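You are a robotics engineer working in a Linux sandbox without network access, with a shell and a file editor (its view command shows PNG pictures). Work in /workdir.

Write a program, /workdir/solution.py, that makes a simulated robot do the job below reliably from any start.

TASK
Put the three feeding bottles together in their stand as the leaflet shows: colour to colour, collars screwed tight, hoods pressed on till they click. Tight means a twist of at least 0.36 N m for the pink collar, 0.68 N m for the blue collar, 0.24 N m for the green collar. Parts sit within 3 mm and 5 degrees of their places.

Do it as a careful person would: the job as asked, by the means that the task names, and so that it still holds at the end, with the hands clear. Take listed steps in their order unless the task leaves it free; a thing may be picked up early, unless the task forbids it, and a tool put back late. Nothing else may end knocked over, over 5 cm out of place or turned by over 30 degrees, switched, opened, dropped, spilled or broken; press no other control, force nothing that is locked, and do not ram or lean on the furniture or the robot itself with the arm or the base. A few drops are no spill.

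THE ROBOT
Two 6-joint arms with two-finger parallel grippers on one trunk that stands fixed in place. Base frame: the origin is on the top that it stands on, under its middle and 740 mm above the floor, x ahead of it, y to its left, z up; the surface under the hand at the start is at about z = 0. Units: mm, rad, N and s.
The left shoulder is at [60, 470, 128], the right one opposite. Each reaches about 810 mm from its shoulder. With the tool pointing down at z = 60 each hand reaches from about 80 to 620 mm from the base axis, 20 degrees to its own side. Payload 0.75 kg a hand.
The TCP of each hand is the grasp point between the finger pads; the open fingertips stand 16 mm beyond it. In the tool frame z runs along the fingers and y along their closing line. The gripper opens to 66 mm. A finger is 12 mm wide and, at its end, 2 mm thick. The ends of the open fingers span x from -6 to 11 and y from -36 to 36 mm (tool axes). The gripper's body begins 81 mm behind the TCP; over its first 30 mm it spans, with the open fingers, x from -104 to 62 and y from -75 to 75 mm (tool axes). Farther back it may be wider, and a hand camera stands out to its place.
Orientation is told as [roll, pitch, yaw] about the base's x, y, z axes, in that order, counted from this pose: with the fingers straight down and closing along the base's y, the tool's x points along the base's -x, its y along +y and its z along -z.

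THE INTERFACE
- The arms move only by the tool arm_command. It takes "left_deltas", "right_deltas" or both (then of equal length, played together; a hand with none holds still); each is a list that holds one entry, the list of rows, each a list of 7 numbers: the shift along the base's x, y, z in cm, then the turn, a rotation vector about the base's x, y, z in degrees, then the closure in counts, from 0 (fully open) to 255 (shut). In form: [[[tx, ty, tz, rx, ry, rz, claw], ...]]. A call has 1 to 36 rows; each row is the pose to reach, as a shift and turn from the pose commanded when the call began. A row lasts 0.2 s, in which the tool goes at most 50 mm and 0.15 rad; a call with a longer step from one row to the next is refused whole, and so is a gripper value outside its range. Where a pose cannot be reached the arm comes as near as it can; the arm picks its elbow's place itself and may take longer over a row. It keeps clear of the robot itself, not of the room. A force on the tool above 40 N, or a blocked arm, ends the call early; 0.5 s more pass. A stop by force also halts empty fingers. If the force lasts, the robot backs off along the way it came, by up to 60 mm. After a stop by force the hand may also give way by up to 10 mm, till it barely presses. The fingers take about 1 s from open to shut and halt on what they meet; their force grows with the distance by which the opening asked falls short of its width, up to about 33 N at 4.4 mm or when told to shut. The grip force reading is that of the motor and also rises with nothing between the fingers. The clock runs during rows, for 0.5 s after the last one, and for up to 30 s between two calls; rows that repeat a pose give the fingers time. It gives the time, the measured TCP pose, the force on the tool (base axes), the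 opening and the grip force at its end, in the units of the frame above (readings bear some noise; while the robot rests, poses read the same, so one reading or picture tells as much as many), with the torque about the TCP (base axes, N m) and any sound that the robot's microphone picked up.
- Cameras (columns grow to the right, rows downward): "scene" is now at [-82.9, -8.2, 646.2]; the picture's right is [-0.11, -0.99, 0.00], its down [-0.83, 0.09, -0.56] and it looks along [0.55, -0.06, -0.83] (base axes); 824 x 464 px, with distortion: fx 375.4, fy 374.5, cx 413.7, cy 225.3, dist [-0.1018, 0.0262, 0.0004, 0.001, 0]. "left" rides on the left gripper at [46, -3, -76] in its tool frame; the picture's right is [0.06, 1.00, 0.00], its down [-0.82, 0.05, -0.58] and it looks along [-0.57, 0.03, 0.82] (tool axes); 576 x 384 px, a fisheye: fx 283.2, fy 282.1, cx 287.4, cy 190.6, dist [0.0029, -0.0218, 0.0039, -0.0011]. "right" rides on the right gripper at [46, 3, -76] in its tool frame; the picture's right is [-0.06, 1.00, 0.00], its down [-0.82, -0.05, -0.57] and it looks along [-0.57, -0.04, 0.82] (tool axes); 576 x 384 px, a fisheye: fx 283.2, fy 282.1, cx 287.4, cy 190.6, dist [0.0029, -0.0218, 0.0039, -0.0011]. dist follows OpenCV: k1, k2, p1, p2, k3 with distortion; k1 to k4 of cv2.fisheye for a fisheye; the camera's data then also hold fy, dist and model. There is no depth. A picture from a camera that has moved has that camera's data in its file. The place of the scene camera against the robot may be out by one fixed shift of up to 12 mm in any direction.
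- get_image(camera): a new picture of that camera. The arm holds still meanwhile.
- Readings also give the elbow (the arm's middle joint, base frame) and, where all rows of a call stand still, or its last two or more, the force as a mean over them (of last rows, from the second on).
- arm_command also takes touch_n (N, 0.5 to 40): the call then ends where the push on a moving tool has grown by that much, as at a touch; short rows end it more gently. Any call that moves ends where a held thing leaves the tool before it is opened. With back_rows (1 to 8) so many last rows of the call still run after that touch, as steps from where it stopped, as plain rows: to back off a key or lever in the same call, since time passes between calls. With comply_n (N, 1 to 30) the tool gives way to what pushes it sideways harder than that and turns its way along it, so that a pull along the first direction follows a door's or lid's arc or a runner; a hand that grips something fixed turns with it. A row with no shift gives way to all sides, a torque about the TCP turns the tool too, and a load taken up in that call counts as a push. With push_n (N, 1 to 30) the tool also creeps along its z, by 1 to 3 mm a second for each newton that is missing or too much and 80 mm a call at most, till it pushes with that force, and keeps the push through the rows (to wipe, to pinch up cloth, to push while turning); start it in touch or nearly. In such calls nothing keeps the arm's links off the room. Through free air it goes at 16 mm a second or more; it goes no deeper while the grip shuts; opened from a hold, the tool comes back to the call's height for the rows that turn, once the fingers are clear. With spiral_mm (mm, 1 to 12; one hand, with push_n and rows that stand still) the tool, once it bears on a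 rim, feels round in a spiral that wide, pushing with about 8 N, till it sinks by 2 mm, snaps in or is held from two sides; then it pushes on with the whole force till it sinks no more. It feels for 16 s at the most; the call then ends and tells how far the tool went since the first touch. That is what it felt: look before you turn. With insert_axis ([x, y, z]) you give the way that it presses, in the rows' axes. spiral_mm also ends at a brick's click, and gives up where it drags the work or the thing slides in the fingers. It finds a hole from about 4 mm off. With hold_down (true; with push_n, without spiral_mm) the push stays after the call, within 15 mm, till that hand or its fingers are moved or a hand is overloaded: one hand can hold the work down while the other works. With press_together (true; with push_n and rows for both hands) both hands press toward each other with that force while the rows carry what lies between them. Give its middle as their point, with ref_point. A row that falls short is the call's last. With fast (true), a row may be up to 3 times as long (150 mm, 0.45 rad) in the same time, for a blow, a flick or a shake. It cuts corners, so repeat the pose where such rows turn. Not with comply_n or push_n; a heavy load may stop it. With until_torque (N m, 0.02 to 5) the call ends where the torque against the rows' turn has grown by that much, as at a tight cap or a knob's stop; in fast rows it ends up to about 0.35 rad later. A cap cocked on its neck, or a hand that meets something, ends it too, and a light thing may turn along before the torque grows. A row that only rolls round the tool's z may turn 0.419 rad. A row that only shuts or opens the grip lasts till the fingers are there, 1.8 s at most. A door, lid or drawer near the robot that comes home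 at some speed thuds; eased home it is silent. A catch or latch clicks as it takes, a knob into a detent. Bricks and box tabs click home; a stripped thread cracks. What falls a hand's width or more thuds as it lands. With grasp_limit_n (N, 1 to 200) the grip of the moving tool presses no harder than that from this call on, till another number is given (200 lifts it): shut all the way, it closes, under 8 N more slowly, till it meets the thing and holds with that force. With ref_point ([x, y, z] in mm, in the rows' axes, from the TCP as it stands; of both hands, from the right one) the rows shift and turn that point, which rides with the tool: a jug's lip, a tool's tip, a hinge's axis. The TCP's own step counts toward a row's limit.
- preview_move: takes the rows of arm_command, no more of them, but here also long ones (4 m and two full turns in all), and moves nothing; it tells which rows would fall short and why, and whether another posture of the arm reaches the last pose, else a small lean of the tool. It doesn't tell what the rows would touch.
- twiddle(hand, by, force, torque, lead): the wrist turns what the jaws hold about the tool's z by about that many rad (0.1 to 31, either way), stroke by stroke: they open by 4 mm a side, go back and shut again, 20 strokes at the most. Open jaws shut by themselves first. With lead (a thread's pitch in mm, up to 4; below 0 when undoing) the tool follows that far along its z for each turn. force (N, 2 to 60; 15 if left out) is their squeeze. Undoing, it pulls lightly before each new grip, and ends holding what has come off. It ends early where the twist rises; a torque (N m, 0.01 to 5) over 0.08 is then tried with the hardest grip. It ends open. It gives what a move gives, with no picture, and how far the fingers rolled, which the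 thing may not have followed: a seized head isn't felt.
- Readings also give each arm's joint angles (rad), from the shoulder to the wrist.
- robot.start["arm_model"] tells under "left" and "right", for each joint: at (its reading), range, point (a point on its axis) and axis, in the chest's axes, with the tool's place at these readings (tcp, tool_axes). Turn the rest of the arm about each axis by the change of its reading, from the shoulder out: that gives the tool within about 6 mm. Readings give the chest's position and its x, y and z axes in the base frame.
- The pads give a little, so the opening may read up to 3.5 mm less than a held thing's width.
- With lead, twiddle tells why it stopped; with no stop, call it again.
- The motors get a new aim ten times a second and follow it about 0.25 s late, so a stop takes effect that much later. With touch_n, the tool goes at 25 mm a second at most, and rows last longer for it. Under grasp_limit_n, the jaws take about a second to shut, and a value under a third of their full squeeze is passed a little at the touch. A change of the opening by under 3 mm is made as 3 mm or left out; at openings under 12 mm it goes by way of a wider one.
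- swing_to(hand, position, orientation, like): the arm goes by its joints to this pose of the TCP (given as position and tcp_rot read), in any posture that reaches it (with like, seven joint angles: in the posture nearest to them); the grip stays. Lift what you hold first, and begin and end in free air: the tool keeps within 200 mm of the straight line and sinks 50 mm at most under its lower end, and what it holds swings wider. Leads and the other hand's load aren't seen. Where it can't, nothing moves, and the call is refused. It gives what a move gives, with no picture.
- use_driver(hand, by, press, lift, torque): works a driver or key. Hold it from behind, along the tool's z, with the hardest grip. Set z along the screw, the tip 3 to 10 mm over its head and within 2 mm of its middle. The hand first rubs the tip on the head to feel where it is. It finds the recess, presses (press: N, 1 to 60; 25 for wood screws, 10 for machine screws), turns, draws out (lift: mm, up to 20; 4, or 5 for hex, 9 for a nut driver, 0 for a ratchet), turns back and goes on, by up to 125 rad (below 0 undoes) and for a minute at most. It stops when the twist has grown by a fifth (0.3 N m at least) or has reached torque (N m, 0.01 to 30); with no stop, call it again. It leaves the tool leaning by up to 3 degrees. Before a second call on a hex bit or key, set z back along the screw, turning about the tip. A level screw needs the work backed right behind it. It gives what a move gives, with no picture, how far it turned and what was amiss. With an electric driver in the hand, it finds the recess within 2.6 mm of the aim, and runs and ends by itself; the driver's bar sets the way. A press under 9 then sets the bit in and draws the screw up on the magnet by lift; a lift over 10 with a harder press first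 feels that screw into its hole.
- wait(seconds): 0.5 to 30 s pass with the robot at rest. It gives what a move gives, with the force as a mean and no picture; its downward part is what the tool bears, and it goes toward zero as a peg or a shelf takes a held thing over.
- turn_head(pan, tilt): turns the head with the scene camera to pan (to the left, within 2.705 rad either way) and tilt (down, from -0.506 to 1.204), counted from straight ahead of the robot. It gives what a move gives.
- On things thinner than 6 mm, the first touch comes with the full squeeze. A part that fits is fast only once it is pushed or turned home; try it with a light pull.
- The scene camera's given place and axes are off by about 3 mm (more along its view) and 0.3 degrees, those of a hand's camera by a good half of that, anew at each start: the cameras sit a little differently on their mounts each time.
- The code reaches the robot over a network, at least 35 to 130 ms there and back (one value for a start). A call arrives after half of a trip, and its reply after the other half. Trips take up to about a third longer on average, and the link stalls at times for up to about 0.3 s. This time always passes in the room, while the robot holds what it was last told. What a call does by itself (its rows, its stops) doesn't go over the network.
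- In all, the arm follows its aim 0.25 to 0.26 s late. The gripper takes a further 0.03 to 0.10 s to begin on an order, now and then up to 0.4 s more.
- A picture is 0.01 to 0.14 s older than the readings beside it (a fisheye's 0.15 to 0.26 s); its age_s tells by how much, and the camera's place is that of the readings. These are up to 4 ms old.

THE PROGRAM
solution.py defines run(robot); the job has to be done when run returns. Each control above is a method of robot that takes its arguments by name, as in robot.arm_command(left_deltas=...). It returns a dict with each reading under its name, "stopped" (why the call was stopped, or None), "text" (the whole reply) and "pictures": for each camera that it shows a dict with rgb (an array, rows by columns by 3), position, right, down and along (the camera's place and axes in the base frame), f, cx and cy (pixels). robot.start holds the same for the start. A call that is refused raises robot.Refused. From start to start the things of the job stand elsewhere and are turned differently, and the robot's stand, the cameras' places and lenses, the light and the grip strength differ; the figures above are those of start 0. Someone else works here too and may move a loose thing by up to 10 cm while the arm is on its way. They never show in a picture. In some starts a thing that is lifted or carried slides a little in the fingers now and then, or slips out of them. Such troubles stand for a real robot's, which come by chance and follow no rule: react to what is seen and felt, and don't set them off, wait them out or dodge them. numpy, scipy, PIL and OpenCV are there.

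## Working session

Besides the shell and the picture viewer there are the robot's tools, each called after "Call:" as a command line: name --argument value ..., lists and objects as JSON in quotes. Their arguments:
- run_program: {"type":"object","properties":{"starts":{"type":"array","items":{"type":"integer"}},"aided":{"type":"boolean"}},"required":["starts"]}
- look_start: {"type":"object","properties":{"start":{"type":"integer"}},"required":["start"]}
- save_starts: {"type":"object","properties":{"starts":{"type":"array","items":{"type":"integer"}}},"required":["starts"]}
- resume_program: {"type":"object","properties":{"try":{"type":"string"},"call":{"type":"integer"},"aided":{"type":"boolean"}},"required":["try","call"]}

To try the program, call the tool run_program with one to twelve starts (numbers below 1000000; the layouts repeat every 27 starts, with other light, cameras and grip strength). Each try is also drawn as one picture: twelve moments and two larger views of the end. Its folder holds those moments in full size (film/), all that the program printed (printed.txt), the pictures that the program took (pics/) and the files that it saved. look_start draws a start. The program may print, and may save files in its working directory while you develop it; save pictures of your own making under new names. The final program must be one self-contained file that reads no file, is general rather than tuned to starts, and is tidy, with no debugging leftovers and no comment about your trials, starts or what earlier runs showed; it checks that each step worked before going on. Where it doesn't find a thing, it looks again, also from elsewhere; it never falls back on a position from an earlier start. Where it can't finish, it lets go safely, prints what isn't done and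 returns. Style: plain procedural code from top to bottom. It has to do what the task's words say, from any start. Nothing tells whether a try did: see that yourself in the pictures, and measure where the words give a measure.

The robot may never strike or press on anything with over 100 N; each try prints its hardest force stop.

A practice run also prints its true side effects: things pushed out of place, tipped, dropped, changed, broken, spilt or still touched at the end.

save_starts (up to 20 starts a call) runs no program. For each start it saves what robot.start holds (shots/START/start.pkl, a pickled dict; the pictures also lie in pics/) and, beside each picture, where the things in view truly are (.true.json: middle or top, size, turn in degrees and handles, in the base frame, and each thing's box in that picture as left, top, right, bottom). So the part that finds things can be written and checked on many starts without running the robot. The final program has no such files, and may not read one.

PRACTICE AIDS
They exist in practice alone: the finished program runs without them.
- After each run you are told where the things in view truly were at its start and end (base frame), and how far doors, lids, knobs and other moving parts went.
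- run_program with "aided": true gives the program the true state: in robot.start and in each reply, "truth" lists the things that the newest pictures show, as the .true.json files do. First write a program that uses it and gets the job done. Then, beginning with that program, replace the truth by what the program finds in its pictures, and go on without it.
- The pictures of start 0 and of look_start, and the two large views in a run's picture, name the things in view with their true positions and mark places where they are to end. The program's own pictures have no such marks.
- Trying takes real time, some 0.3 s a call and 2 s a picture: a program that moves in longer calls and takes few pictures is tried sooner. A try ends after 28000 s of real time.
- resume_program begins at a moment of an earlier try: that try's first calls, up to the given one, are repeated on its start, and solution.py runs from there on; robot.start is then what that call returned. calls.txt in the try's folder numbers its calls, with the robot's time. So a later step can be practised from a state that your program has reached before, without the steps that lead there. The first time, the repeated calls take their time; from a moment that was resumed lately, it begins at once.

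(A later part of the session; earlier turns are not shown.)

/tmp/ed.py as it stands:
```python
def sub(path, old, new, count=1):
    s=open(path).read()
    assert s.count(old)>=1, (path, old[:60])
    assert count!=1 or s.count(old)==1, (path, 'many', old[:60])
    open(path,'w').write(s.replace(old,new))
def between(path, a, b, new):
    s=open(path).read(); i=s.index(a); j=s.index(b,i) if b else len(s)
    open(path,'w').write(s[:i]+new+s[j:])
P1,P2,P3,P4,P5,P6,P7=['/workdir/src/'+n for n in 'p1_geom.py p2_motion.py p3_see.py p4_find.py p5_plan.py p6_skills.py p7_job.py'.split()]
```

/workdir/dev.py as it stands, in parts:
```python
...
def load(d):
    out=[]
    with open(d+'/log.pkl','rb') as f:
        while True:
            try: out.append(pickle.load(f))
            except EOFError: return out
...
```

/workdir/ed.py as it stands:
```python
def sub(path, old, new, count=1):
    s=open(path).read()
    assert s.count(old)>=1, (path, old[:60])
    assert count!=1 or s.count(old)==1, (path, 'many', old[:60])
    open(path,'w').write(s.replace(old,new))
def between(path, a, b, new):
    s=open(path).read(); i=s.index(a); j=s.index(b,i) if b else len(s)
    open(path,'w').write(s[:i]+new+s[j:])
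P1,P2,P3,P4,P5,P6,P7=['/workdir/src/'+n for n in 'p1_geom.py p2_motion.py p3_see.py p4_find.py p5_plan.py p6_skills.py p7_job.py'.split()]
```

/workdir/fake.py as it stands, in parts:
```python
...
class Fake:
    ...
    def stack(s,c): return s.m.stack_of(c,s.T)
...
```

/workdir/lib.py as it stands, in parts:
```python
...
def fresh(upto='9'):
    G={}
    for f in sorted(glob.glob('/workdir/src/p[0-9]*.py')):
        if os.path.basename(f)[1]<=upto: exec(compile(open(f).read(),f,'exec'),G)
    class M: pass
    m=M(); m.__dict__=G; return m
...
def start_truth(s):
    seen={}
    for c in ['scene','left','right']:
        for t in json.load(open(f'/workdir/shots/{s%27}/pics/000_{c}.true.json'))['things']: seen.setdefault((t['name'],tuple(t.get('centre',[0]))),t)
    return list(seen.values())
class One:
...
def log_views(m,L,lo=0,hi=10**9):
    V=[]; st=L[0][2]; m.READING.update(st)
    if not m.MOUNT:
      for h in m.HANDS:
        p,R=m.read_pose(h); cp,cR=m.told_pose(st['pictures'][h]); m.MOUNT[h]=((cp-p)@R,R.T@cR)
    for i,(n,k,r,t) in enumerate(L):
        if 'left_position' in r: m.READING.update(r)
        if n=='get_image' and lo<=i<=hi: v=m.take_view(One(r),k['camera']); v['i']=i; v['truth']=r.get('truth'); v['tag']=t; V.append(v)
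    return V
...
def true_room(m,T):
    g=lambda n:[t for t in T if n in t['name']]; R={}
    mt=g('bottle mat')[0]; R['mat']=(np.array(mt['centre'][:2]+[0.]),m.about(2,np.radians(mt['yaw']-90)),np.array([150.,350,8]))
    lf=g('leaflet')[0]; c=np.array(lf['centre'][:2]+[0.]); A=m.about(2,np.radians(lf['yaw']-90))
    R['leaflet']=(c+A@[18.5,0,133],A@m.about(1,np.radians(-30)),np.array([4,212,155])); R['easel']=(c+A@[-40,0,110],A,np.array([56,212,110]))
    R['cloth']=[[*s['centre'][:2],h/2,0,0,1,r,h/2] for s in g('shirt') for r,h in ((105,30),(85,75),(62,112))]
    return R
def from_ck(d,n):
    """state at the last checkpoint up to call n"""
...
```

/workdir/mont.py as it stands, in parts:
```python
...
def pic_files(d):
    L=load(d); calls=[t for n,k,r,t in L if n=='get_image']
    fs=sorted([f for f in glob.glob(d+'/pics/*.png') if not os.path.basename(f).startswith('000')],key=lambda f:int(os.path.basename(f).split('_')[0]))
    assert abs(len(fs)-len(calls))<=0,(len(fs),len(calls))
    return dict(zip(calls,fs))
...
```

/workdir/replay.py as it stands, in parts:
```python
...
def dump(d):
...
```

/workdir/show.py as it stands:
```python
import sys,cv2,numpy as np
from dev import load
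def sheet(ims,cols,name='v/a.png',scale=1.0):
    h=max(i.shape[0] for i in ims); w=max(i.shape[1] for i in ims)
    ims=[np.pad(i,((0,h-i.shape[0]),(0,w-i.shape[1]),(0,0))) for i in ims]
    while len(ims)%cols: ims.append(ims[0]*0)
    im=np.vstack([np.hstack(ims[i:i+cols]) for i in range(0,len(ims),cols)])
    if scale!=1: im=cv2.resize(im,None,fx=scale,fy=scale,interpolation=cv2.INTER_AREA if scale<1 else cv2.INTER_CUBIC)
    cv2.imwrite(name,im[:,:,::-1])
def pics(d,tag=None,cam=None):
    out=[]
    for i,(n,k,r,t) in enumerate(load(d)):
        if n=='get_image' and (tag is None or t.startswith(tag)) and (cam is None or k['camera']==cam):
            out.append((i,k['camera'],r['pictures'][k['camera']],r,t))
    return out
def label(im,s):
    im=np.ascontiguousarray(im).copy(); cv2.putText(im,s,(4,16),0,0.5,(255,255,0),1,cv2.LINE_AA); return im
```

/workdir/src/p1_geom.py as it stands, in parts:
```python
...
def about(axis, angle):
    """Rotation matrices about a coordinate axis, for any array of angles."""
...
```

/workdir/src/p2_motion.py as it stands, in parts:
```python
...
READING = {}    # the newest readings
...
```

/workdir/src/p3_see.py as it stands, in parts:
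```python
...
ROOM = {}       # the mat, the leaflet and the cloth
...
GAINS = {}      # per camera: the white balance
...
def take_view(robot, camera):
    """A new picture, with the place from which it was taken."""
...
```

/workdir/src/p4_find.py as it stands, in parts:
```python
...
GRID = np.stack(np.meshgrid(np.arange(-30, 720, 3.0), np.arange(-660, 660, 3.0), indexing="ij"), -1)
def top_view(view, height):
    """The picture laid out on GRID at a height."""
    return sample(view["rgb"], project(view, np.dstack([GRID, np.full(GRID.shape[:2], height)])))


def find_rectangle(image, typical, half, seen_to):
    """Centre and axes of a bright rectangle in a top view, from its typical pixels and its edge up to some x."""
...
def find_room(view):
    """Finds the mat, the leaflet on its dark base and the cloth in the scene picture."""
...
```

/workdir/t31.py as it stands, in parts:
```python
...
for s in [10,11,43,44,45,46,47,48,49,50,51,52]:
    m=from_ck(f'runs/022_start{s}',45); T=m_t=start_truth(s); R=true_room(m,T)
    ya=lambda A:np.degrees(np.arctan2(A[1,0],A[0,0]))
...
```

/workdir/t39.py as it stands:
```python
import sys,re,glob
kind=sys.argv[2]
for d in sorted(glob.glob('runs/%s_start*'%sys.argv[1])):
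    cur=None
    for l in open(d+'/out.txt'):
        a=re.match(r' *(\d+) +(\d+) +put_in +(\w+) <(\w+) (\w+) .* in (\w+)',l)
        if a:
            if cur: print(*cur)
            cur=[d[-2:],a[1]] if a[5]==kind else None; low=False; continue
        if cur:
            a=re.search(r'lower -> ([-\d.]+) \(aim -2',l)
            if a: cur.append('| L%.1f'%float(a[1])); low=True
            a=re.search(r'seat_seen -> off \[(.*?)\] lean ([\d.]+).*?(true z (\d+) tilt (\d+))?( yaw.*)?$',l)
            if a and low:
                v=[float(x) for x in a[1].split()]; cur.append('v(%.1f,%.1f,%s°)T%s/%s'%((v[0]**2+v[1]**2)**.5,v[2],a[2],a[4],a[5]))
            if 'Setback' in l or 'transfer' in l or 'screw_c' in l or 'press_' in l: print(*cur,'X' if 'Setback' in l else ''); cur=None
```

```bash
cd /workdir && python3 t39.py 022 hood | cut -c1-330; python3 t39.py 022 collar | cut -c1-200 | head -50
```

```text
10 491 | L1.6 v(0.9,1.0,1.7°)T171/1 v(0.4,0.5,0.3°)T171/0 
10 531 | L5.3 v(0.4,5.4,0.8°)T175/2 | L4.7 v(0.9,4.9,1.4°)T175/1 | L4.7 v(0.7,4.8,0.2°)T175/1 v(1.4,51.1,1.9°)T221/1 | L6.8 v(1.6,6.8,2.1°)T177/2 | L5.7 v(1.4,5.5,1.5°)T176/1 | L4.8 v(0.6,5.0,1.6°)T175/2 v(1.1,51.7,1.7°)T222/0 | L4.8 v(0.6,5.1,1.7°)T175/2 X
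10 614 | L4.7 v(0.3,5.0,0.9°)T175/1 | L2.7 v(0.5,2.3,2.6°)T172/2 v(1.2,0.8,1.7°)T171/0 
10 662 | L6.1 v(0.9,6.2,1.2°)T176/2 | L8.3 v(2.7,8.3,1.7°)T178/3 | L4.0 v(1.6,4.2,5.5°)T174/4 v(1.3,52.0,1.4°)T222/1 | L1.1 v(0.1,1.3,0.4°)T171/2 v(0.7,1.0,0.9°)T171/0 
11 486 | L4.9 v(2.0,4.8,2.5°)T175/3 | L4.8 v(1.0,5.0,2.8°)T175/2 | L5.3 v(1.6,5.5,2.6°)T175/2 v(1.3,53.7,0.7°)T224/1 | L5.0 v(0.2,4.4,1.4°)T175/1 | L3.6 v(1.1,4.2,6.5°)T174/6 | L5.2 v(0.4,5.3,1.4°)T176/2 v(0.5,52.7,0.2°)T223/1 | L1.1 v(0.8,0.6,0.6°)T171/1 v(0.2,0.2,1.3°)T171/0 
11 573 | L1.4 v(0.9,1.5,1.7°)T171/1 v(0.6,0.7,0.5°)T171/0 
11 614 | L1.7 v(1.6,0.7,0.8°)T171/1 v(0.5,0.4,0.5°)T171/0 
43 517 | L2.4 v(0.2,1.9,3.8°)T172/4 | L6.3 v(3.2,6.5,1.0°)T176/1 | L6.8 v(2.9,6.7,1.3°)T177/1 v(1.0,54.0,0.5°)T223/3 | L2.2 v(1.5,1.2,1.2°)T171/2 v(0.5,0.4,1.4°)T171/0 
43 579 | L2.3 v(0.5,2.0,4.2°)T173/6 | L4.7 v(0.6,4.4,3.8°)T175/1 | L5.0 v(1.9,4.7,0.2°)T175/3 v(1.7,52.9,0.9°)T223/3 | L5.0 v(0.2,5.5,4.0°)T176/3 | L2.7 v(1.9,4.0,10.3°)T173/8 v(0.6,50.8,0.8°)T221/1 | L5.0 v(0.3,5.7,1.8°)T175/1 v(1.5,52.1,1.2°)T222/1 | L4.3 v(0.8,5.1,0.6°)T174/2 v(0.7,1.5,0.6°)T171/0 
43 675 | L2.0 v(1.4,1.3,1.2°)T172/2 v(0.9,0.8,1.4°)T171/0 
44 548 | L0.6 v(1.5,0.5,0.8°)T171/2 v(0.9,-0.0,1.5°)T171/1 
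44 590 | L5.3 v(0.6,5.2,0.9°)T174/1 | L7.3 v(1.5,7.1,0.7°)T176/1 | L1.0 v(1.4,0.8,0.7°)T170/1 v(0.9,0.4,0.2°)T170/1 
44 642 | L2.5 v(1.7,0.1,1.6°)T169/2 v(1.3,0.6,2.3°)T169/1 
45 495 | L0.7 v(0.5,0.6,0.6°)T171/0 v(0.6,0.4,2.0°)T171/0 
45 536 | L4.0 v(0.8,3.3,2.5°)T175/2 | L4.6 v(1.1,5.2,2.2°)T176/1 | L1.6 v(1.5,1.2,3.3°)T172/1 v(0.4,0.5,1.0°)T171/0 
45 612 | L5.6 v(2.5,5.7,2.3°)T175/0 | L1.9 v(1.6,1.3,0.6°)T171/2 v(1.1,0.2,1.3°)T171/0 
46 870 | L1.5 v(0.7,1.2,0.5°)T172/2 v(1.4,0.2,0.6°)T171/1 
47 532 | L1.9 v(1.3,0.2,1.8°)T171/3 v(2.7,0.5,1.9°)T171/0 
47 570 | L7.4 v(1.9,6.5,0.3°)T177/1 | L3.3 v(3.2,4.6,2.1°)T174/5 | L5.5 v(1.9,4.6,1.2°)T175/2 v(0.3,55.1,2.1°)T225/2 | L7.1 v(1.7,7.0,0.6°)T177/1 | L5.0 v(3.0,5.7,1.7°)T175/3 | L5.8 v(1.2,5.8,0.7°)T175/1 v(0.5,53.0,1.4°)T222/1 | L7.0 v(1.5,6.9,0.3°)T176/0 X
47 654 | L6.8 v(1.5,6.7,1.3°)T176/0 | L0.9 v(1.8,1.2,1.7°)T171/5 v(1.8,0.2,0.9°)T171/0 
48 665 | L2.0 v(1.2,1.5,0.5°)T169/1 v(2.0,0.6,0.7°)T169/1 
48 707 | L4.7 v(2.0,5.3,0.3°)T174/2 | L5.7 v(1.5,6.3,1.4°)T175/1 | L6.2 v(0.4,7.0,0.8°)T175/0 v(2.9,50.9,1.8°)T220/1 | L1.0 v(2.8,1.9,1.2°)T170/3 v(1.8,1.4,0.9°)T170/1 
48 791 | L5.4 v(2.2,1.9,2.5°)T171/3 v(2.3,1.0,0.9°)T171/1 
49 560 | L4.2 v(0.5,4.0,3.2°)T174/3 | L4.5 v(0.7,3.9,1.8°)T174/3 | L4.1 v(0.4,4.4,3.1°)T175/3 v(2.4,54.4,2.6°)T224/3 | L5.0 v(0.6,5.0,0.8°)T175/0 | L4.0 v(2.6,4.3,5.7°)T174/5 | L4.6 v(0.3,4.3,2.1°)T175/1 v(0.8,0.6,0.2°)T171/0 
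49 638 | L0.9 v(2.2,0.7,4.5°)T171/1 v(0.0,1.1,1.3°)T171/0 
49 680 | L1.9 v(1.5,2.1,7.4°)T172/6 | L6.7 v(3.6,6.8,0.4°)T177/0 | L5.8 v(1.0,5.9,0.2°)T176/0 v(0.9,52.7,2.5°)T222/1 | L3.6 v(0.7,3.5,3.6°)T173/3 | L6.8 v(1.5,6.4,0.5°)T177/0 | L6.2 v(1.4,6.5,0.7°)T177/1 v(1.6,54.0,2.2°)T224/1 | L5.0 v(0.5,4.5,3.5°)T175/2 X
49 764 | L5.2 v(2.0,5.5,3.2°)T175/4 | L7.6 v(2.0,7.5,1.2°)T177/1 | L7.1 v(2.6,7.5,0.9°)T177/1 v(1.3,52.7,2.1°)T222/1 | L5.6 v(0.3,6.1,0.8°)T176/1 | L7.9 v(2.4,7.5,0.3°)T177/1 | L7.2 v(2.1,7.4,0.7°)T177/1 v(0.1,52.7,1.8°)T223/0 | L6.5 v(1.4,6.6,1.3°)T177/1 X
49 849 | L3.4 v(0.6,3.6,11.0°)T173/8 v(2.2,53.3,3.5°)T223/3 | L3.9 v(1.1,3.6,6.2°)T173/4 | L7.8 v(2.5,7.3,1.3°)T178/2 v(0.9,52.9,2.0°)T223/1 | L5.0 v(0.7,5.3,2.0°)T175/1 | L6.7 v(0.0,6.1,0.2°)T176/1 | L6.6 v(3.0,6.9,0.3°)T177/1 v(1.9,53.2,1.7°)T223/0 | L7.4 v(2.6,7.6,1.3°)T177/2 X
49 936 | L5.0 v(1.2,5.4,4.6°)T175/3 | L6.3 v(1.8,6.6,4.2°)T176/0 | L8.8 v(2.8,8.8,2.4°)T179/4 v(0.9,51.7,1.5°)T222/1 | L6.5 v(1.0,6.8,1.8°)T177/2 | L8.3 v(2.2,7.9,0.6°)T178/3 | L8.4 v(2.7,8.5,2.5°)T179/5 v(1.8,53.9,2.7°)T224/3 | L6.1 v(1.6,6.0,2.3°)T176/0 X
49 1021 | L5.2 v(0.7,5.1,5.2°)T175/3 | L5.1 v(0.8,5.3,6.5°)T175/3 | L8.3 v(1.9,7.9,2.0°)T178/3 v(0.6,53.1,2.0°)T223/0 | L6.5 v(0.6,6.7,1.8°)T177/2 | L6.9 v(1.5,6.8,0.8°)T177/1 | L7.5 v(2.1,7.4,0.8°)T178/2 v(1.1,54.0,0.9°)T223/1 | L7.1 v(1.1,6.6,1.2°)T177/1 X
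50 506 | L3.5 v(2.9,3.7,1.8°)T173/7 | L3.1 v(1.8,2.7,1.3°)T172/5 v(2.2,0.7,1.7°)T171/0 
50 557 | L6.5 v(1.5,6.8,0.8°)T177/0 | L6.6 v(2.3,6.5,1.3°)T176/0 | L6.1 v(1.2,6.0,1.1°)T176/0 v(0.2,58.0,0.6°)T228/1 | L5.2 v(0.6,6.1,1.7°)T176/1 | L2.3 v(2.0,1.4,1.1°)T172/1 v(1.0,0.5,0.6°)T171/0 
50 690 | L0.1 v(0.7,1.0,1.2°)T171/2 v(0.5,0.5,0.7°)T171/0 
51 355 | L5.3 v(1.1,5.9,2.0°)T175/1 | L4.2 v(1.9,4.5,3.0°)T174/5 | L3.6 v(1.1,2.0,6.3°)T173/7 v(1.5,53.0,1.0°)T223/2 | L1.0 v(0.3,1.1,0.5°)T171/1 v(0.9,1.2,0.7°)T171/0 
52 299 | L4.5 v(0.6,5.6,0.3°)T174/0 | L7.4 v(4.4,6.7,0.4°)T176/1 | L5.1 v(1.9,4.9,4.6°)T174/5 v(1.1,54.0,0.6°)T224/1 | L5.9 v(2.3,6.7,3.2°)T176/2 | L3.9 v(1.6,5.0,5.2°)T173/6 | L2.9 v(0.5,0.8,0.9°)T171/1 v(0.4,0.8,0.7°)T171/0 
10 228 | L0.8 v(0.2,0.2,0.3°)T147/0 v(0.0,0.1,0.3°)T147/0 
10 254 | L0.7 v(1.1,0.3,0.8°)T147/0 v(0.6,0.1,0.8°)T147/0 
10 279 | L1.3 v(0.6,0.2,0.1°)T147/0 v(0.6,0.2,0.3°)T147/0 
11 217 
11 243 | L0.7 v(0.1,0.2,0.7°)T147/1 v(0.1,0.2,0.3°)T147/0 
11 267 | L1.8 v(0.4,1.2,3.4°)T148/3 v(0.2,0.2,0.3°)T147/0 
43 213 | L0.5 v(0.4,-0.0,0.8°)T147/1 v(0.2,0.2,0.1°)T147/0 
43 239 | L1.0 v(0.4,0.1,0.7°)T147/1 v(0.6,0.0,0.8°)T147/0 
43 267 | L1.1 v(0.3,0.2,1.6°)T147/1 v(0.5,0.4,0.4°)T147/0 
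44 279 | L0.4 v(0.9,-0.0,1.1°)T147/1 v(0.9,0.1,0.7°)T147/1 
44 305 
44 332 | L0.9 v(0.3,0.2,0.2°)T145/0 v(0.4,0.3,0.3°)T145/1 
45 247 | L1.0 v(0.3,-0.0,0.3°)T147/1 v(0.4,0.2,0.3°)T147/0 
45 271 | L0.9 v(0.6,0.3,0.5°)T147/0 v(0.6,0.2,0.8°)T147/0 
45 295 | L0.6 v(0.4,0.3,0.2°)T147/0 v(0.6,0.3,0.9°)T147/0 
46 526 | L-0.4 v(1.1,-0.8,0.2°)T147/0 v(0.8,-0.8,0.4°)T147/0 
46 597 | L0.3 v(0.5,0.2,0.8°)T147/0 v(0.2,0.1,0.5°)T147/0 
46 624 | L0.8 v(0.4,-0.5,0.4°)T147/0 v(0.2,0.4,0.2°)T147/0 
47 356 | L1.1 v(0.8,-0.0,1.0°)T147/0 v(0.6,0.0,0.3°)T147/0 
47 383 | L0.5 v(1.5,0.3,0.6°)T147/1 v(1.3,-0.6,0.9°)T147/0 
48 382 | L0.1 v(0.4,-0.0,0.6°)T147/0 v(0.6,0.0,0.7°)T147/0 
48 407 | L0.2 v(0.2,0.5,0.3°)T147/0 v(0.4,-0.1,0.9°)T147/0 
48 432 | L0.7 v(0.7,-0.3,1.0°)T147/1 v(1.3,0.4,0.5°)T147/0 
49 295 | L1.1 v(0.5,0.1,0.8°)T147/1 v(0.3,-0.1,0.4°)T147/0 
49 323 | L0.6 v(1.0,0.0,0.5°)T147/0 v(0.6,-0.0,0.3°)T147/0 
49 347 | L0.9 v(0.6,0.4,0.4°)T147/0 v(0.7,0.3,0.6°)T147/0 
50 236 | L7.0 v(1.3,7.2,0.9°)T153/0 | L0.7 v(0.4,0.0,0.3°)T147/0 v(0.8,-0.7,3.3°)T147/0 
50 269 
50 297 | L0.9 v(0.1,0.4,0.7°)T147/1 v(0.4,0.5,0.2°)T147/0 
51 235 
51 259 | L1.0 v(0.8,1.4,0.2°)T147/1 v(0.5,1.1,0.9°)T147/0 X
52 213 
```

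```bash
cd /workdir && cat t37.py; python3 t37.py 022 2>&1 | cut -c1-200 | head -70; python3 -c "import mujoco" 2>&1 | tail -1
```

```text
import sys,re; from lib import *
for d in sorted(glob.glob('runs/%s_start*'%sys.argv[1])):
    L={t:(n,k,r) for n,k,r,t in load(d)}; col=None; low=None
    for l in open(d+'/out.txt'):
        a=re.match(r' *(\d+) +(\d+) +put_in +(\w+) <(\w+) (\w+)',l)
        if a: col=a[4] if a[5]=='hood' else None; print(end='\n%s %s %s: '%(d[-2:],a[1],col) if col else '')
        a=re.search(r'lower -> ([-\d.]+) \(aim -2\) off \[(.*?)\]',l)
        if a and col: low=a
        a=re.match(r' *(\d+) .*seat_seen -> off \[(.*?)\]',l)
        if a and col and low:
            T={u['name']:u for t in range(int(a[1])-2,int(a[1])+1) for u in L[t][2].get('truth') or []}
            h,c=T.get(col+' hood'),T.get(col+' collar')
            if h and c:
                o=np.array(h['centre'])-c['centre']; print(end='[%d,%d z%d t%d/%d|%.0f,%.0f] '%(o[0],o[1],o[2]-29,h['tilt'],c['tilt'],*np.array(a[2].split(),float)[:2]))
            low=None

10 491 pink: [0,0 z1 t1/1|1,-0] 
10 531 blue: [0,0 z5 t2/0|0,0] [1,-1 z4 t1/0|0,-1] [1,1 z5 t1/0|1,-0] [1,0 z7 t2/1|1,-1] [1,-1 z5 t1/0|0,-1] [2,0 z5 t2/0|0,-0] [1,1 z5 t2/0|1,0] 
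10 614 blue: [-3,1 z52 t0/0|-4,0] [1,1 z5 t1/0|0,0] [0,0 z2 t2/0|-0,-0] 
10 662 green: [1,1 z6 t2/0|0,1] [3,1 z8 t3/1|3,0] [0,-3 z4 t4/0|-0,-2] [0,0 z1 t2/0|-0,-0] 
11 486 pink: [3,-1 z5 t3/1|2,-1] [2,2 z5 t2/1|0,1] [2,2 z5 t2/0|1,1] [1,1 z5 t1/1|0,0] [1,5 z4 t6/0|0,1] [0,0 z6 t2/0|0,0] [0,0 z1 t1/0|-0,-1] 
11 573 blue: [0,0 z1 t1/0|-0,1] 
11 614 green: [1,0 z1 t1/0|1,-1] 
43 517 pink: [1,2 z2 t4/0|-0,-0] [1,3 z6 t1/0|1,3] [3,1 z7 t1/1|3,1] [1,1 z1 t2/0|0,2] 
43 579 blue: [3,-2 z3 t6/0|-0,-0] [2,-1 z5 t1/0|0,-0] [-2,-1 z5 t3/0|-2,-0] [1,1 z6 t3/1|0,0] [1,-6 z3 t8/0|-0,-2] [2,-1 z5 t1/0|-0,-0] [1,1 z4 t2/1|1,1] 
43 675 green: [0,-1 z2 t2/0|0,-1] 
44 548 pink: [0,0 z2 t2/0|1,1] 
44 590 blue: [-1,-1 z5 t1/1|0,-0] [-1,-2 z7 t1/0|-0,-1] [0,1 z1 t1/0|1,0] 
44 642 green: [0,-1 z1 t2/1|1,-1] 
45 495 pink: [0,1 z1 t0/0|-0,0] 
45 536 blue: [3,0 z5 t2/1|1,-0] [1,-1 z6 t1/1|-1,-1] [-1,0 z2 t1/1|-2,0] 
45 612 green: [1,-1 z5 t0/0|2,-2] [0,-1 z1 t2/1|0,-2] 
46 870 pink: [1,-1 z2 t2/1|-0,1] 
46 913 blue: [0,0 z1 t1/0|-0,0] [2,-1 z3 t5/0|-0,1] [2,-3 z5 t3/0|2,-2] [1,-1 z1 t2/1|-0,0] 
47 532 blue: [1,-1 z1 t3/1|-1,-1] 
47 570 green: [3,1 z7 t1/1|2,1] [3,3 z4 t5/0|0,3] [1,2 z5 t2/0|-0,2] [3,0 z7 t1/1|2,0] [3,2 z5 t3/0|1,3] [2,1 z5 t1/0|0,1] [3,1 z6 t0/1|1,1] 
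47 654 green: [-1,1 z47 t1/0|-2,2] [2,0 z6 t0/0|1,1] [1,1 z1 t5/1|-1,1] 
48 665 pink: [0,0 z1 t1/1|0,1] 
48 707 blue: [1,0 z5 t2/1|0,2] [0,-4 z6 t1/1|1,-1] [1,-3 z7 t0/0|0,-0] [0,0 z1 t3/1|-0,3] 
48 791 green: [-1,-1 z1 t3/1|-0,2] 
49 560 pink: [2,1 z4 t3/0|0,0] [2,1 z3 t4/0|0,1] [2,2 z3 t5/0|0,0] [1,-1 z5 t0/1|1,0] [1,5 z4 t5/0|-0,3] [1,1 z5 t1/0|0,-0] 
49 638 blue: [0,0 z1 t1/0|-1,2] 
49 680 green: [2,-1 z2 t6/1|-1,1] [3,-4 z6 t0/0|2,-3] [2,-1 z6 t0/0|1,0] [1,-1 z3 t3/0|-0,1] [1,-2 z7 t0/0|1,-1] [2,-2 z7 t1/0|0,-1] [1,-2 z5 t2/0|0,0] 
49 764 green: [-2,4 z53 t1/0|-4,5] [4,-2 z5 t4/1|2,-0] [1,-3 z7 t1/1|-0,-2] [0,-3 z7 t1/1|-0,-3] [0,-1 z6 t1/1|0,0] [1,-4 z7 t1/1|0,-2] [2,-1 z7 t1/1|2,-0] [2,-1 z7 t1/0|1,-0] 
49 849 green: [-1,2 z52 t1/0|-3,3] [4,-4 z3 t8/0|0,0] [1,-3 z3 t4/0|-0,1] [-1,-4 z7 t2/0|-0,-2] [1,-1 z5 t1/0|0,1] [0,-1 z6 t1/0|0,0] [2,-3 z7 t1/0|3,-2] [3,-1 z7 t2/0|2,-1] 
49 936 green: [-3,1 z52 t0/0|-4,3] [2,-1 z5 t3/1|1,0] [1,-4 z6 t0/0|0,-2] [0,-3 z9 t4/0|-0,-3] [2,0 z7 t2/1|1,1] [0,-3 z8 t3/1|-1,-2] [0,-3 z9 t5/0|1,-2] [2,0 z6 t0/1|1,1] 
49 1021 green: [-2,1 z53 t0/0|-3,2] [2,-2 z5 t3/0|1,0] [2,-3 z5 t3/0|1,-0] [-1,-1 z8 t3/1|-2,-1] [1,-1 z6 t1/0|1,0] [2,-2 z7 t1/0|1,-1] [1,-2 z8 t2/0|1,-2] [2,0 z7 t1/0|1,1] 
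50 506 pink: [4,-1 z4 t7/0|3,1] [1,-1 z2 t5/1|1,2] 
50 557 blue: [2,-1 z7 t0/1|2,-0] [1,-3 z6 t0/0|1,-2] [2,-2 z6 t0/1|1,-0] [2,-1 z6 t1/0|0,0] [0,0 z2 t1/0|-1,2] 
50 690 green: [1,1 z1 t2/0|0,1] 
51 355 green: [1,0 z5 t1/0|0,-1] [3,-2 z4 t5/1|1,-2] [2,-4 z3 t7/1|0,-1] [1,0 z1 t1/0|-0,0] 
52 299 green: [0,0 z5 t0/2|0,-0] [0,-5 z7 t1/1|-1,-4] [0,-4 z4 t5/1|-0,-2] [0,-3 z7 t2/1|0,-2] [0,-3 z4 t6/1|-0,-2] [0,-1 z1 t1/0|0,0] 
```

```bash
cd /workdir && cat mont.py | head -30; cat dev.py | grep -n "def load" -A18; ls runs/022_start51 | head -20; ls runs/022_start51/pics | head -30; df -h /workdir | tail -1
```

```text
"""python3 mont.py RUN START:N[,N..] ... -> v/a.png (N: call numbers of the trace)"""
import cv2,numpy as np,glob,sys,os
from dev import load
def pic_files(d):
    L=load(d); calls=[t for n,k,r,t in L if n=='get_image']
    fs=sorted([f for f in glob.glob(d+'/pics/*.png') if not os.path.basename(f).startswith('000')],key=lambda f:int(os.path.basename(f).split('_')[0]))
    assert abs(len(fs)-len(calls))<=0,(len(fs),len(calls))
    return dict(zip(calls,fs))
if __name__=='__main__':
  ims=[]
  for a in sys.argv[2:]:
    s,ns=a.split(':'); P=pic_files(f'/workdir/runs/{sys.argv[1]}_start{s}')
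    for n in ns.split(','):
        n=max(k for k in P if k<=int(n)); f=P[n]
        im=cv2.imread(f); im=im if im.shape[1]==576 else im[40:424,124:700].copy()
        cv2.putText(im,f'{s}:{n} {f.split("_")[-1][:-4]}',(4,16),0,0.5,(0,255,255),1); ims.append(im)
  w=2 if len(ims)<=4 else 3
  while len(ims)%w: ims.append(0*ims[0])
  o=np.vstack([np.hstack(ims[i:i+w]) for i in range(0,len(ims),w)])
  if w==3: o=cv2.resize(o,None,fx=.8,fy=.8,interpolation=cv2.INTER_AREA)
  cv2.imwrite('/workdir/v/a.png',o)
16:def load(d):
17-    out=[]
18-    with open(d+'/log.pkl','rb') as f:
19-        while True:
20-            try: out.append(pickle.load(f))
21-            except EOFError: return out
22-CMD={}; CLAW={'left':0,'right':0}
23-def init(robot):
24-    r=Rec(robot)
25-    for h in SIDE: CMD[h]=pose(r.start,h)
26-    return r
27-def rows_to(hand, path, claw):
28-    p0,R0=CMD[hand]
29-    return [[float(v) for v in list((p-p0)/10)+list(Rot.from_matrix(R@R0.T).as_rotvec(degrees=True))]+[claw] for p,R in path]
30-def send(r,hand,path,claw=None,**k):
31-    if claw is not None: CLAW[hand]=claw
32-    fine=[]; p0,R0=CMD[hand]
33-    for p,R in path:
34-        rv=Rot.from_matrix(R@R0.T).as_rotvec(); n=int(max(np.linalg.norm(p-p0)/45,np.linalg.norm(rv)/0.14))+1
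calls.txt
ck0032.pkl
ck0076.pkl
ck0101.pkl
ck0125.pkl
ck0151.pkl
ck0175.pkl
ck0200.pkl
ck0224.pkl
ck0249.pkl
ck0274.pkl
ck0345.pkl
ck0393.pkl
ck0455.pkl
film
film.png
log.pkl
out.txt
pics
printed.txt
000_left.json
000_left.png
000_right.json
000_right.png
000_scene.json
000_scene.png
006_scene.json
006_scene.png
007_left.json
007_left.png
008_right.json
008_right.png
010_scene.json
010_scene.png
011_left.json
011_left.png
012_right.json
012_right.png
014_left.json
014_left.png
015_right.json
015_right.png
018_left.json
018_left.png
019_right.json
019_right.png
021_left.json
021_left.png
022_right.json
022_right.png
/dev/vda        252G  9.3G   72G  12% /
```

```bash
cd /workdir && cat > t40.py <<'E'
from lib import *
from mont import pic_files
def survey_views(m,d,upto=33):
    L=load(d); P=pic_files(d)
    L2=[]
    for n,k,r,t in L:
        if t>upto: break
        if n=='get_image':
            r=dict(r,pictures={k['camera']:dict(r['pictures'][k['camera']],rgb=cv2.imread(P[t])[:,:,::-1].copy())})
        L2.append((n,k,r,t))
    return log_views(m,L2)
if __name__=='__main__':
    ims=[]
    for s in (51,43,49,47):
        m=from_ck(f'runs/022_start{s}',45); V=survey_views(m,f'runs/022_start{s}'); v=V[0]
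        rgb=m.top_view(v,8)+15; b=np.log(rgb[...,2]/rgb[...,0])
        lo,hi=np.percentile(b,[5,97])
        ims.append(np.hstack([(rgb-15).astype(np.uint8)[::-1,::-1],np.repeat(np.clip((b-lo)/(hi-lo)*255,0,255).astype(np.uint8)[::-1,::-1,None],3,2)]))
    cv2.imwrite('v/a.png',np.vstack(ims)[:,:,::-1])
E
python3 t40.py
```

```text
ck 0032
ck 0032
ck 0032
ck 0032
```

View /workdir/v/a.png

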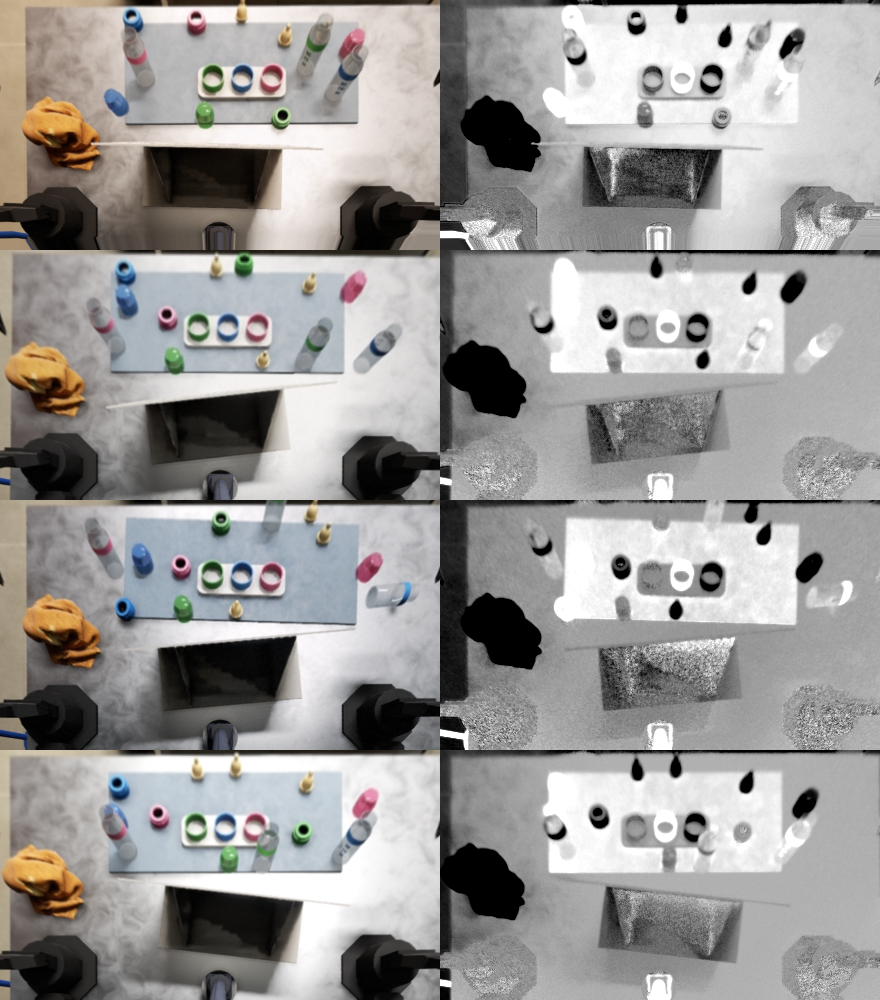

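Call:
save_starts --starts '[200,201,202,203,204,205,206,207,208,209,210,211,212,213,214,215,216,217,218,219]'

```text
shots/200: start.pkl, pics/000_scene.true.json, pics/000_right.true.json, pics/000_left.true.json
shots/201: start.pkl, pics/000_scene.true.json, pics/000_right.true.json, pics/000_left.true.json
shots/202: start.pkl, pics/000_scene.true.json, pics/000_right.true.json, pics/000_left.true.json
shots/203: start.pkl, pics/000_scene.true.json, pics/000_right.true.json, pics/000_left.true.json
shots/204: start.pkl, pics/000_scene.true.json, pics/000_right.true.json, pics/000_left.true.json
shots/205: start.pkl, pics/000_scene.true.json, pics/000_right.true.json, pics/000_left.true.json
shots/206: start.pkl, pics/000_scene.true.json, pics/000_right.true.json, pics/000_left.true.json
shots/207: start.pkl, pics/000_scene.true.json, pics/000_right.true.json, pics/000_left.true.json
shots/208: start.pkl, pics/000_scene.true.json, pics/000_right.true.json, pics/000_left.true.json
shots/209: start.pkl, pics/000_scene.true.json, pics/000_right.true.json, pics/000_left.true.json
shots/210: start.pkl, pics/000_scene.true.json, pics/000_right.true.json, pics/000_left.true.json
shots/211: start.pkl, pics/000_scene.true.json, pics/000_right.true.json, pics/000_left.true.json
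shots/212: start.pkl, pics/000_scene.true.json, pics/000_right.true.json, pics/000_left.true.json
shots/213: start.pkl, pics/000_scene.true.json, pics/000_right.true.json, pics/000_left.true.json
shots/214: start.pkl, pics/000_scene.true.json, pics/000_right.true.json, pics/000_left.true.json
shots/215: start.pkl, pics/000_scene.true.json, pics/000_right.true.json, pics/000_left.true.json
shots/216: start.pkl, pics/000_scene.true.json, pics/000_right.true.json, pics/000_left.true.json
shots/217: start.pkl, pics/000_scene.true.json, pics/000_right.true.json, pics/000_left.true.json
shots/218: start.pkl, pics/000_scene.true.json, pics/000_right.true.json, pics/000_left.true.json
shots/219: start.pkl, pics/000_scene.true.json, pics/000_right.true.json, pics/000_left.true.json
```

```bash
cd /workdir && cp -r src src_022 && cat > t41.py <<'E'
from lib import *
from t40 import survey_views
def cases():
    if os.path.exists('/tmp/roomcases.pkl'): return pickle.load(open('/tmp/roomcases.pkl','rb'))
    out=[]
    for d in sorted(glob.glob('shots/*'),key=lambda d:int(d[6:])):
        s=int(d[6:]); m=fresh('5'); st=pickle.load(open(d+'/start.pkl','rb')); m.READING.update(st)
        v=m.take_view(One(st),'scene'); T=json.load(open(d+'/pics/000_scene.true.json'))['things']; out.append((str(s),v,true_room(m,T)))
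    for d in sorted(glob.glob('runs/02[2-9]_start*')):
        s=int(d.split('start')[1]); m=from_ck(d,45); V=survey_views(m,d,7); out.append(('r%d'%s,V[0],true_room(m,start_truth(s))))
    pickle.dump(out,open('/tmp/roomcases.pkl','wb')); return out
if __name__=='__main__':
    m=fresh('5'); m.GAINS['scene']=np.ones(3,np.float32); ya=lambda A:np.degrees(np.arctan2(A[1,0],A[0,0])); E=[]; t0=time.time()
    for n,v,R in cases():
        m.find_room(v); e=np.r_[(m.ROOM['mat'][0]-R['mat'][0])[:2],ya(m.ROOM['mat'][1])-ya(R['mat'][1]),(m.ROOM['leaflet'][0]-R['leaflet'][0])[:2],ya(m.ROOM['easel'][1])-ya(R['easel'][1])]; E.append(e)
        if np.any(np.abs(e)>[14,14,2.5,16,25,4]) or len(m.ROOM['cloth'])!=len(R['cloth']): print(n,e,len(m.ROOM['cloth']),len(R['cloth']))
    print(len(E),np.median(E,0),np.std(E,0),(time.time()-t0)/len(E))
E
OMP_NUM_THREADS=1 python3 t41.py | grep -v ^ck
```

```text
1 [-9.   4.   0.2 -9.   7.9 -0.2] 3 0
3 [ 2. 11. -0.  5. 13. -0.] 3 0
14 [  8.    5.   -0.  -10.4   7.    6.4] 6 3
16 [-11.   -5.   -0.  -16.1  -2.6   1.4] 3 3
21 [-16.   -4.   -0.  -14.   -4.9   0.4] 3 3
200 [-4.  -7.  -0.   0.  -4.7  0.8] 3 0
203 [-10.    8.   -0.  -34.4  10.    6.4] 3 3
204 [ -3.   -4.   -0.  -28.   -6.1  -0.2] 3 3
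205 [-62.  -17.    8.4   2.    3.1   0.2] 3 3
212 [ 8.  10.  -0.   7.  10.8 -0.6] 3 0
213 [-13.    1.   -0.  -27.    4.4   4.4] 3 3
217 [ -6.   -2.    0.2 -27.1  -2.9   3.4] 3 3
219 [-13.   -1.   -0.  -19.    1.8   2.4] 3 3
r51 [50.   4.  -0.  -9.  12.6  2. ] 3 3
59 [-1.   1.  -0.  -1.   1.1  0.4] [12.2  5.7  1.1 10.2  5.7  1.4] 1.1202128337601485
```

```bash
cd /workdir && cat > t42.py <<'E'
from t41 import *
m=fresh('5'); m.GAINS['scene']=np.ones(3,np.float32); ims=[]
for n,v,R in cases():
    if n in sys.argv[1:]:
        m.find_room(v); rgb=m.top_view(v,8)+15; b=np.log(rgb[...,2]/rgb[...,0]); lo,hi=np.percentile(b,[5,97])
        A=np.ascontiguousarray((255*((rgb-15)/255)**0.6).astype(np.uint8)); B=np.repeat(np.clip((b-lo)/(hi-lo)*255,0,255).astype(np.uint8)[...,None],3,2)
        px=lambda P:np.round((P[:,[1,0]]-[-660,-30])/3).astype(np.int32)
        sq=np.array([[1,1,0],[1,-1,0],[-1,-1,0],[-1,1,0]])
        for Q,c in((R,(0,255,0)),(m.ROOM,(255,0,0))):
            cv2.polylines(B,[px(Q['mat'][0]+(sq*Q['mat'][2])@Q['mat'][1].T)],True,c,1)
            cv2.polylines(A,[px(Q['easel'][0]+(sq*[96,210,0]+[40,0,0])@Q['easel'][1].T)],True,c,1)
            for r in Q['cloth'][::3]: cv2.circle(A,tuple(px(np.array([r[:2]]))[0]),35,c,1)
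        ims.append(label(np.ascontiguousarray(np.hstack([A[::-1,::-1],B[::-1,::-1]])),n))
if len(ims)%2: ims.append(0*ims[0])
cv2.imwrite('v/a.png',np.vstack([np.hstack(ims[i:i+2]) for i in range(0,len(ims),2)])[:,:,::-1])
E
python3 t42.py 205 r51 203 204 14 213 1 217
```

```text
(no output)
```

View /workdir/v/a.png

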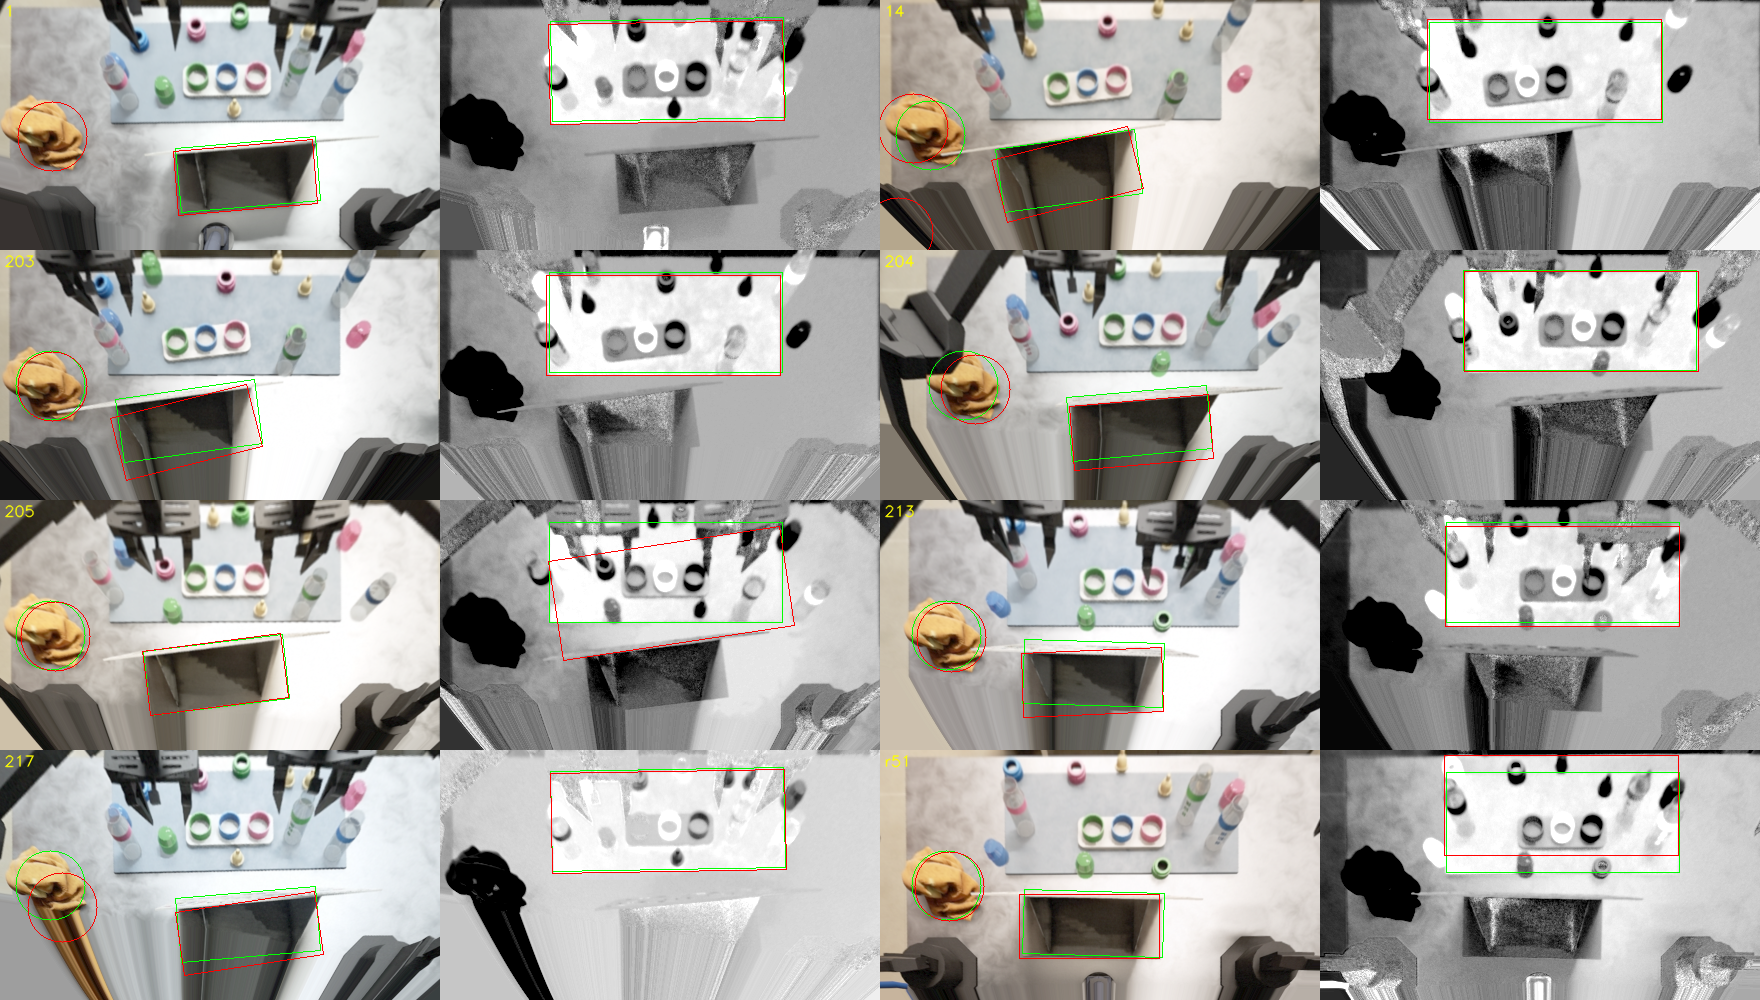

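```bash
cd /workdir && python3 - <<'E'
from ed import *
between(P4,'def find_rectangle','def on_mat','''def find_rectangle(image, typical, half, seen_to):
    """Centre and axes of a bright rectangle in a top view, from its typical pixels and its sides up to some x."""
    slopes = np.dstack(np.gradient(cv2.GaussianBlur(image, (0, 0), 1)))
    slopes /= np.linalg.norm(slopes, axis=2, keepdims=True) + 0.008
    filling = cv2.blur(typical.astype(np.float32), tuple(int(h / 1.5) for h in half[::-1]), borderType=cv2.BORDER_CONSTANT)
    size = int(np.hypot(*half) / 3) + 4
    spots = np.stack(np.meshgrid(*[3.0 * np.arange(-size, size + 1)] * 2, indexing="ij"), -1)
    found = []
    for yaw in np.radians(np.arange(-18, 18.1, 1.2)):
        axes = about(2, yaw)[:2, :2].astype(np.float32)
        local, merit = spots @ axes, filling ** 2
        for k, way in product((0, 1), (-1, 1)):
            side = np.clip(1 - np.abs(way * local[..., k] - half[k]) / 4.5, 0, 1)
            side *= (np.abs(local[..., 1 - k]) < half[1 - k]) & (local[..., 0] < seen_to)
            if side.any():
                step = cv2.filter2D(slopes @ (-way * axes[:, k]), -1, side / side.sum())
                merit = merit * (0.04 + np.maximum(step, 0)) ** (half[1 - k] / half.max())
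        found.append((merit.max(), yaw, np.unravel_index(merit.argmax(), merit.shape)))
    _, yaw, spot = max(found)
    return np.append(GRID[spot], 0), about(2, yaw)


''')
E
OMP_NUM_THREADS=1 python3 t41.py | grep -v ^ck
```

```text
1 [-9.   4.  -1.  -9.   7.9 -0.2] 3 0
3 [ 2.  11.  -0.   5.  13.4  1.2] 3 0
6 [ 8.  -3.   1.  19.9 -4.4 -4.2] 3 3
9 [ 9.  -3.  -0.  16.  -2.   3.2] 3 3
11 [-4.  -1.  -0.  30.  -1.   3.2] 3 3
14 [ 8.   5.  -0.  67.5 19.4  7.6] 6 3
16 [-11.   -5.   -0.  -16.1  -2.6   1.4] 3 3
21 [-16.   -4.   -0.  -14.   -4.9   0.4] 3 3
200 [-4.  -7.  -0.  -3.  -4.7  0.8] 3 0
203 [-10.   11.   -0.   32.2  11.8  -6.8] 3 3
204 [-3.  -4.  -0.  23.  -5.7  1. ] 3 3
205 [-35.    4.    1.2   8.    2.7  -1. ] 3 3
212 [ 8.  10.  -0.   4.  10.8 -0.6] 3 0
213 [-10.   -2.   -0.    2.9  -1.7  -5.2] 3 3
217 [ -6.   -2.    0.2 -48.8   0.1  13. ] 3 3
219 [-16.   -1.    1.2   1.9  -3.5  -4.8] 3 3
r51 [47.   4.  -0.  -9.   9.3  0.8] 3 3
59 [-2.   1.  -0.  -0.   0.2  0.4] [10.2  5.2  0.6 14.5  6.2  2.5] 2.0001272023734398
```

```bash
cd /workdir && cat > t43.py <<'E'
from t41 import *
m=fresh('5'); np.set_printoptions(precision=2,linewidth=250)
for n,v,R in cases():
    if n in sys.argv[1:]:
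        rgb=m.top_view(v,8)+15; b=np.log(rgb[...,2]/rgb[...,0]); j=int((R['mat'][0][1]+660)/3); sl=slice(j-110,j+110)
        i0=int((R['mat'][0][0]-150+30)/3); i1=i0+100
        print(n,'thr',np.percentile(b,76))
        for i in (i0,i1):
            print(' b',np.median(b[i-14:i+20:2,sl],1)); print(' g',np.median(np.log(rgb[i-14:i+20:2,sl].mean(2)),1)); print(' G',np.median(np.log(rgb[i-14:i+20:2,sl,1]/rgb[i-14:i+20:2,sl,0]),1))
E
python3 t43.py r51 205 r43
```

```text
205 thr -0.025975484
 b [-0.02 -0.02 -0.02 -0.01  0.    0.    0.   -0.   -0.01  0.01  0.01  0.01  0.02  0.02  0.02  0.02  0.02]
 g [5.56 5.55 5.56 5.59 5.6  5.6  5.59 5.54 4.99 5.35 5.36 5.36 5.37 5.37 5.37 5.37 5.36]
 G [-0.01 -0.01 -0.01 -0.    0.    0.    0.   -0.    0.01  0.02  0.02  0.02  0.02  0.02  0.02  0.02  0.02]
 b [ 0.02 -0.07 -0.18 -0.17 -0.15 -0.13 -0.11 -0.12 -0.13 -0.13 -0.13 -0.14 -0.14 -0.13 -0.12 -0.12 -0.11]
 g [4.85 3.81 3.58 3.61 3.81 4.42 4.68 4.7  4.65 4.76 4.64 4.29 4.21 4.84 4.85 4.8  4.94]
 G [ 0.02 -0.02 -0.07 -0.07 -0.06 -0.05 -0.05 -0.05 -0.05 -0.05 -0.05 -0.06 -0.06 -0.05 -0.05 -0.05 -0.04]
r43 thr 0.0
 b [-0.02 -0.02 -0.02 -0.02 -0.01 -0.01 -0.01  0.01  0.07  0.07  0.07  0.07  0.07  0.07  0.07  0.07  0.08]
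 g [5.51 5.51 5.52 5.54 5.54 5.54 5.52 5.12 5.04 5.29 5.29 5.28 5.29 5.3  5.29 5.29 5.28]
 G [-0.01 -0.01 -0.01 -0.01 -0.01 -0.01 -0.01  0.01  0.04  0.04  0.04  0.04  0.04  0.04  0.04  0.04  0.05]
 b [ 0.07  0.07  0.07  0.07  0.07  0.07  0.07  0.05  0.01 -0.01 -0.01 -0.01 -0.01 -0.01 -0.01 -0.02 -0.03]
 g [5.32 5.32 5.32 5.32 5.32 5.31 5.31 5.35 5.46 5.5  5.5  5.5  5.5  5.5  5.51 5.48 5.31]
 G [ 0.04  0.04  0.04  0.04  0.04  0.04  0.04  0.02  0.01 -0.   -0.01 -0.01 -0.01 -0.01 -0.01 -0.01 -0.01]
r51 thr -0.04561053
 b [-0.03 -0.03 -0.03 -0.04 -0.05 -0.05 -0.05 -0.01 -0.01 -0.01 -0.01 -0.01 -0.01 -0.01 -0.01 -0.01 -0.  ]
 g [5.56 5.56 5.56 5.55 5.53 5.5  5.07 5.15 5.27 5.26 5.26 5.26 5.26 5.26 5.26 5.25 5.23]
 G [-0.02 -0.02 -0.02 -0.02 -0.02 -0.03 -0.03  0.   -0.01 -0.   -0.01 -0.   -0.   -0.01 -0.01 -0.01 -0.01]
 b [-0.01 -0.01 -0.01 -0.01 -0.01 -0.01 -0.02 -0.03 -0.04 -0.05 -0.05 -0.05 -0.05 -0.04 -0.03 -0.06 -0.26]
 g [5.3  5.31 5.31 5.31 5.31 5.32 5.33 5.45 5.53 5.52 5.53 5.53 5.54 5.54 5.55 5.24 4.19]
 G [-0.01 -0.01 -0.01 -0.01 -0.01 -0.01 -0.01 -0.02 -0.03 -0.03 -0.03 -0.03 -0.03 -0.03 -0.02 -0.04 -0.14]
```

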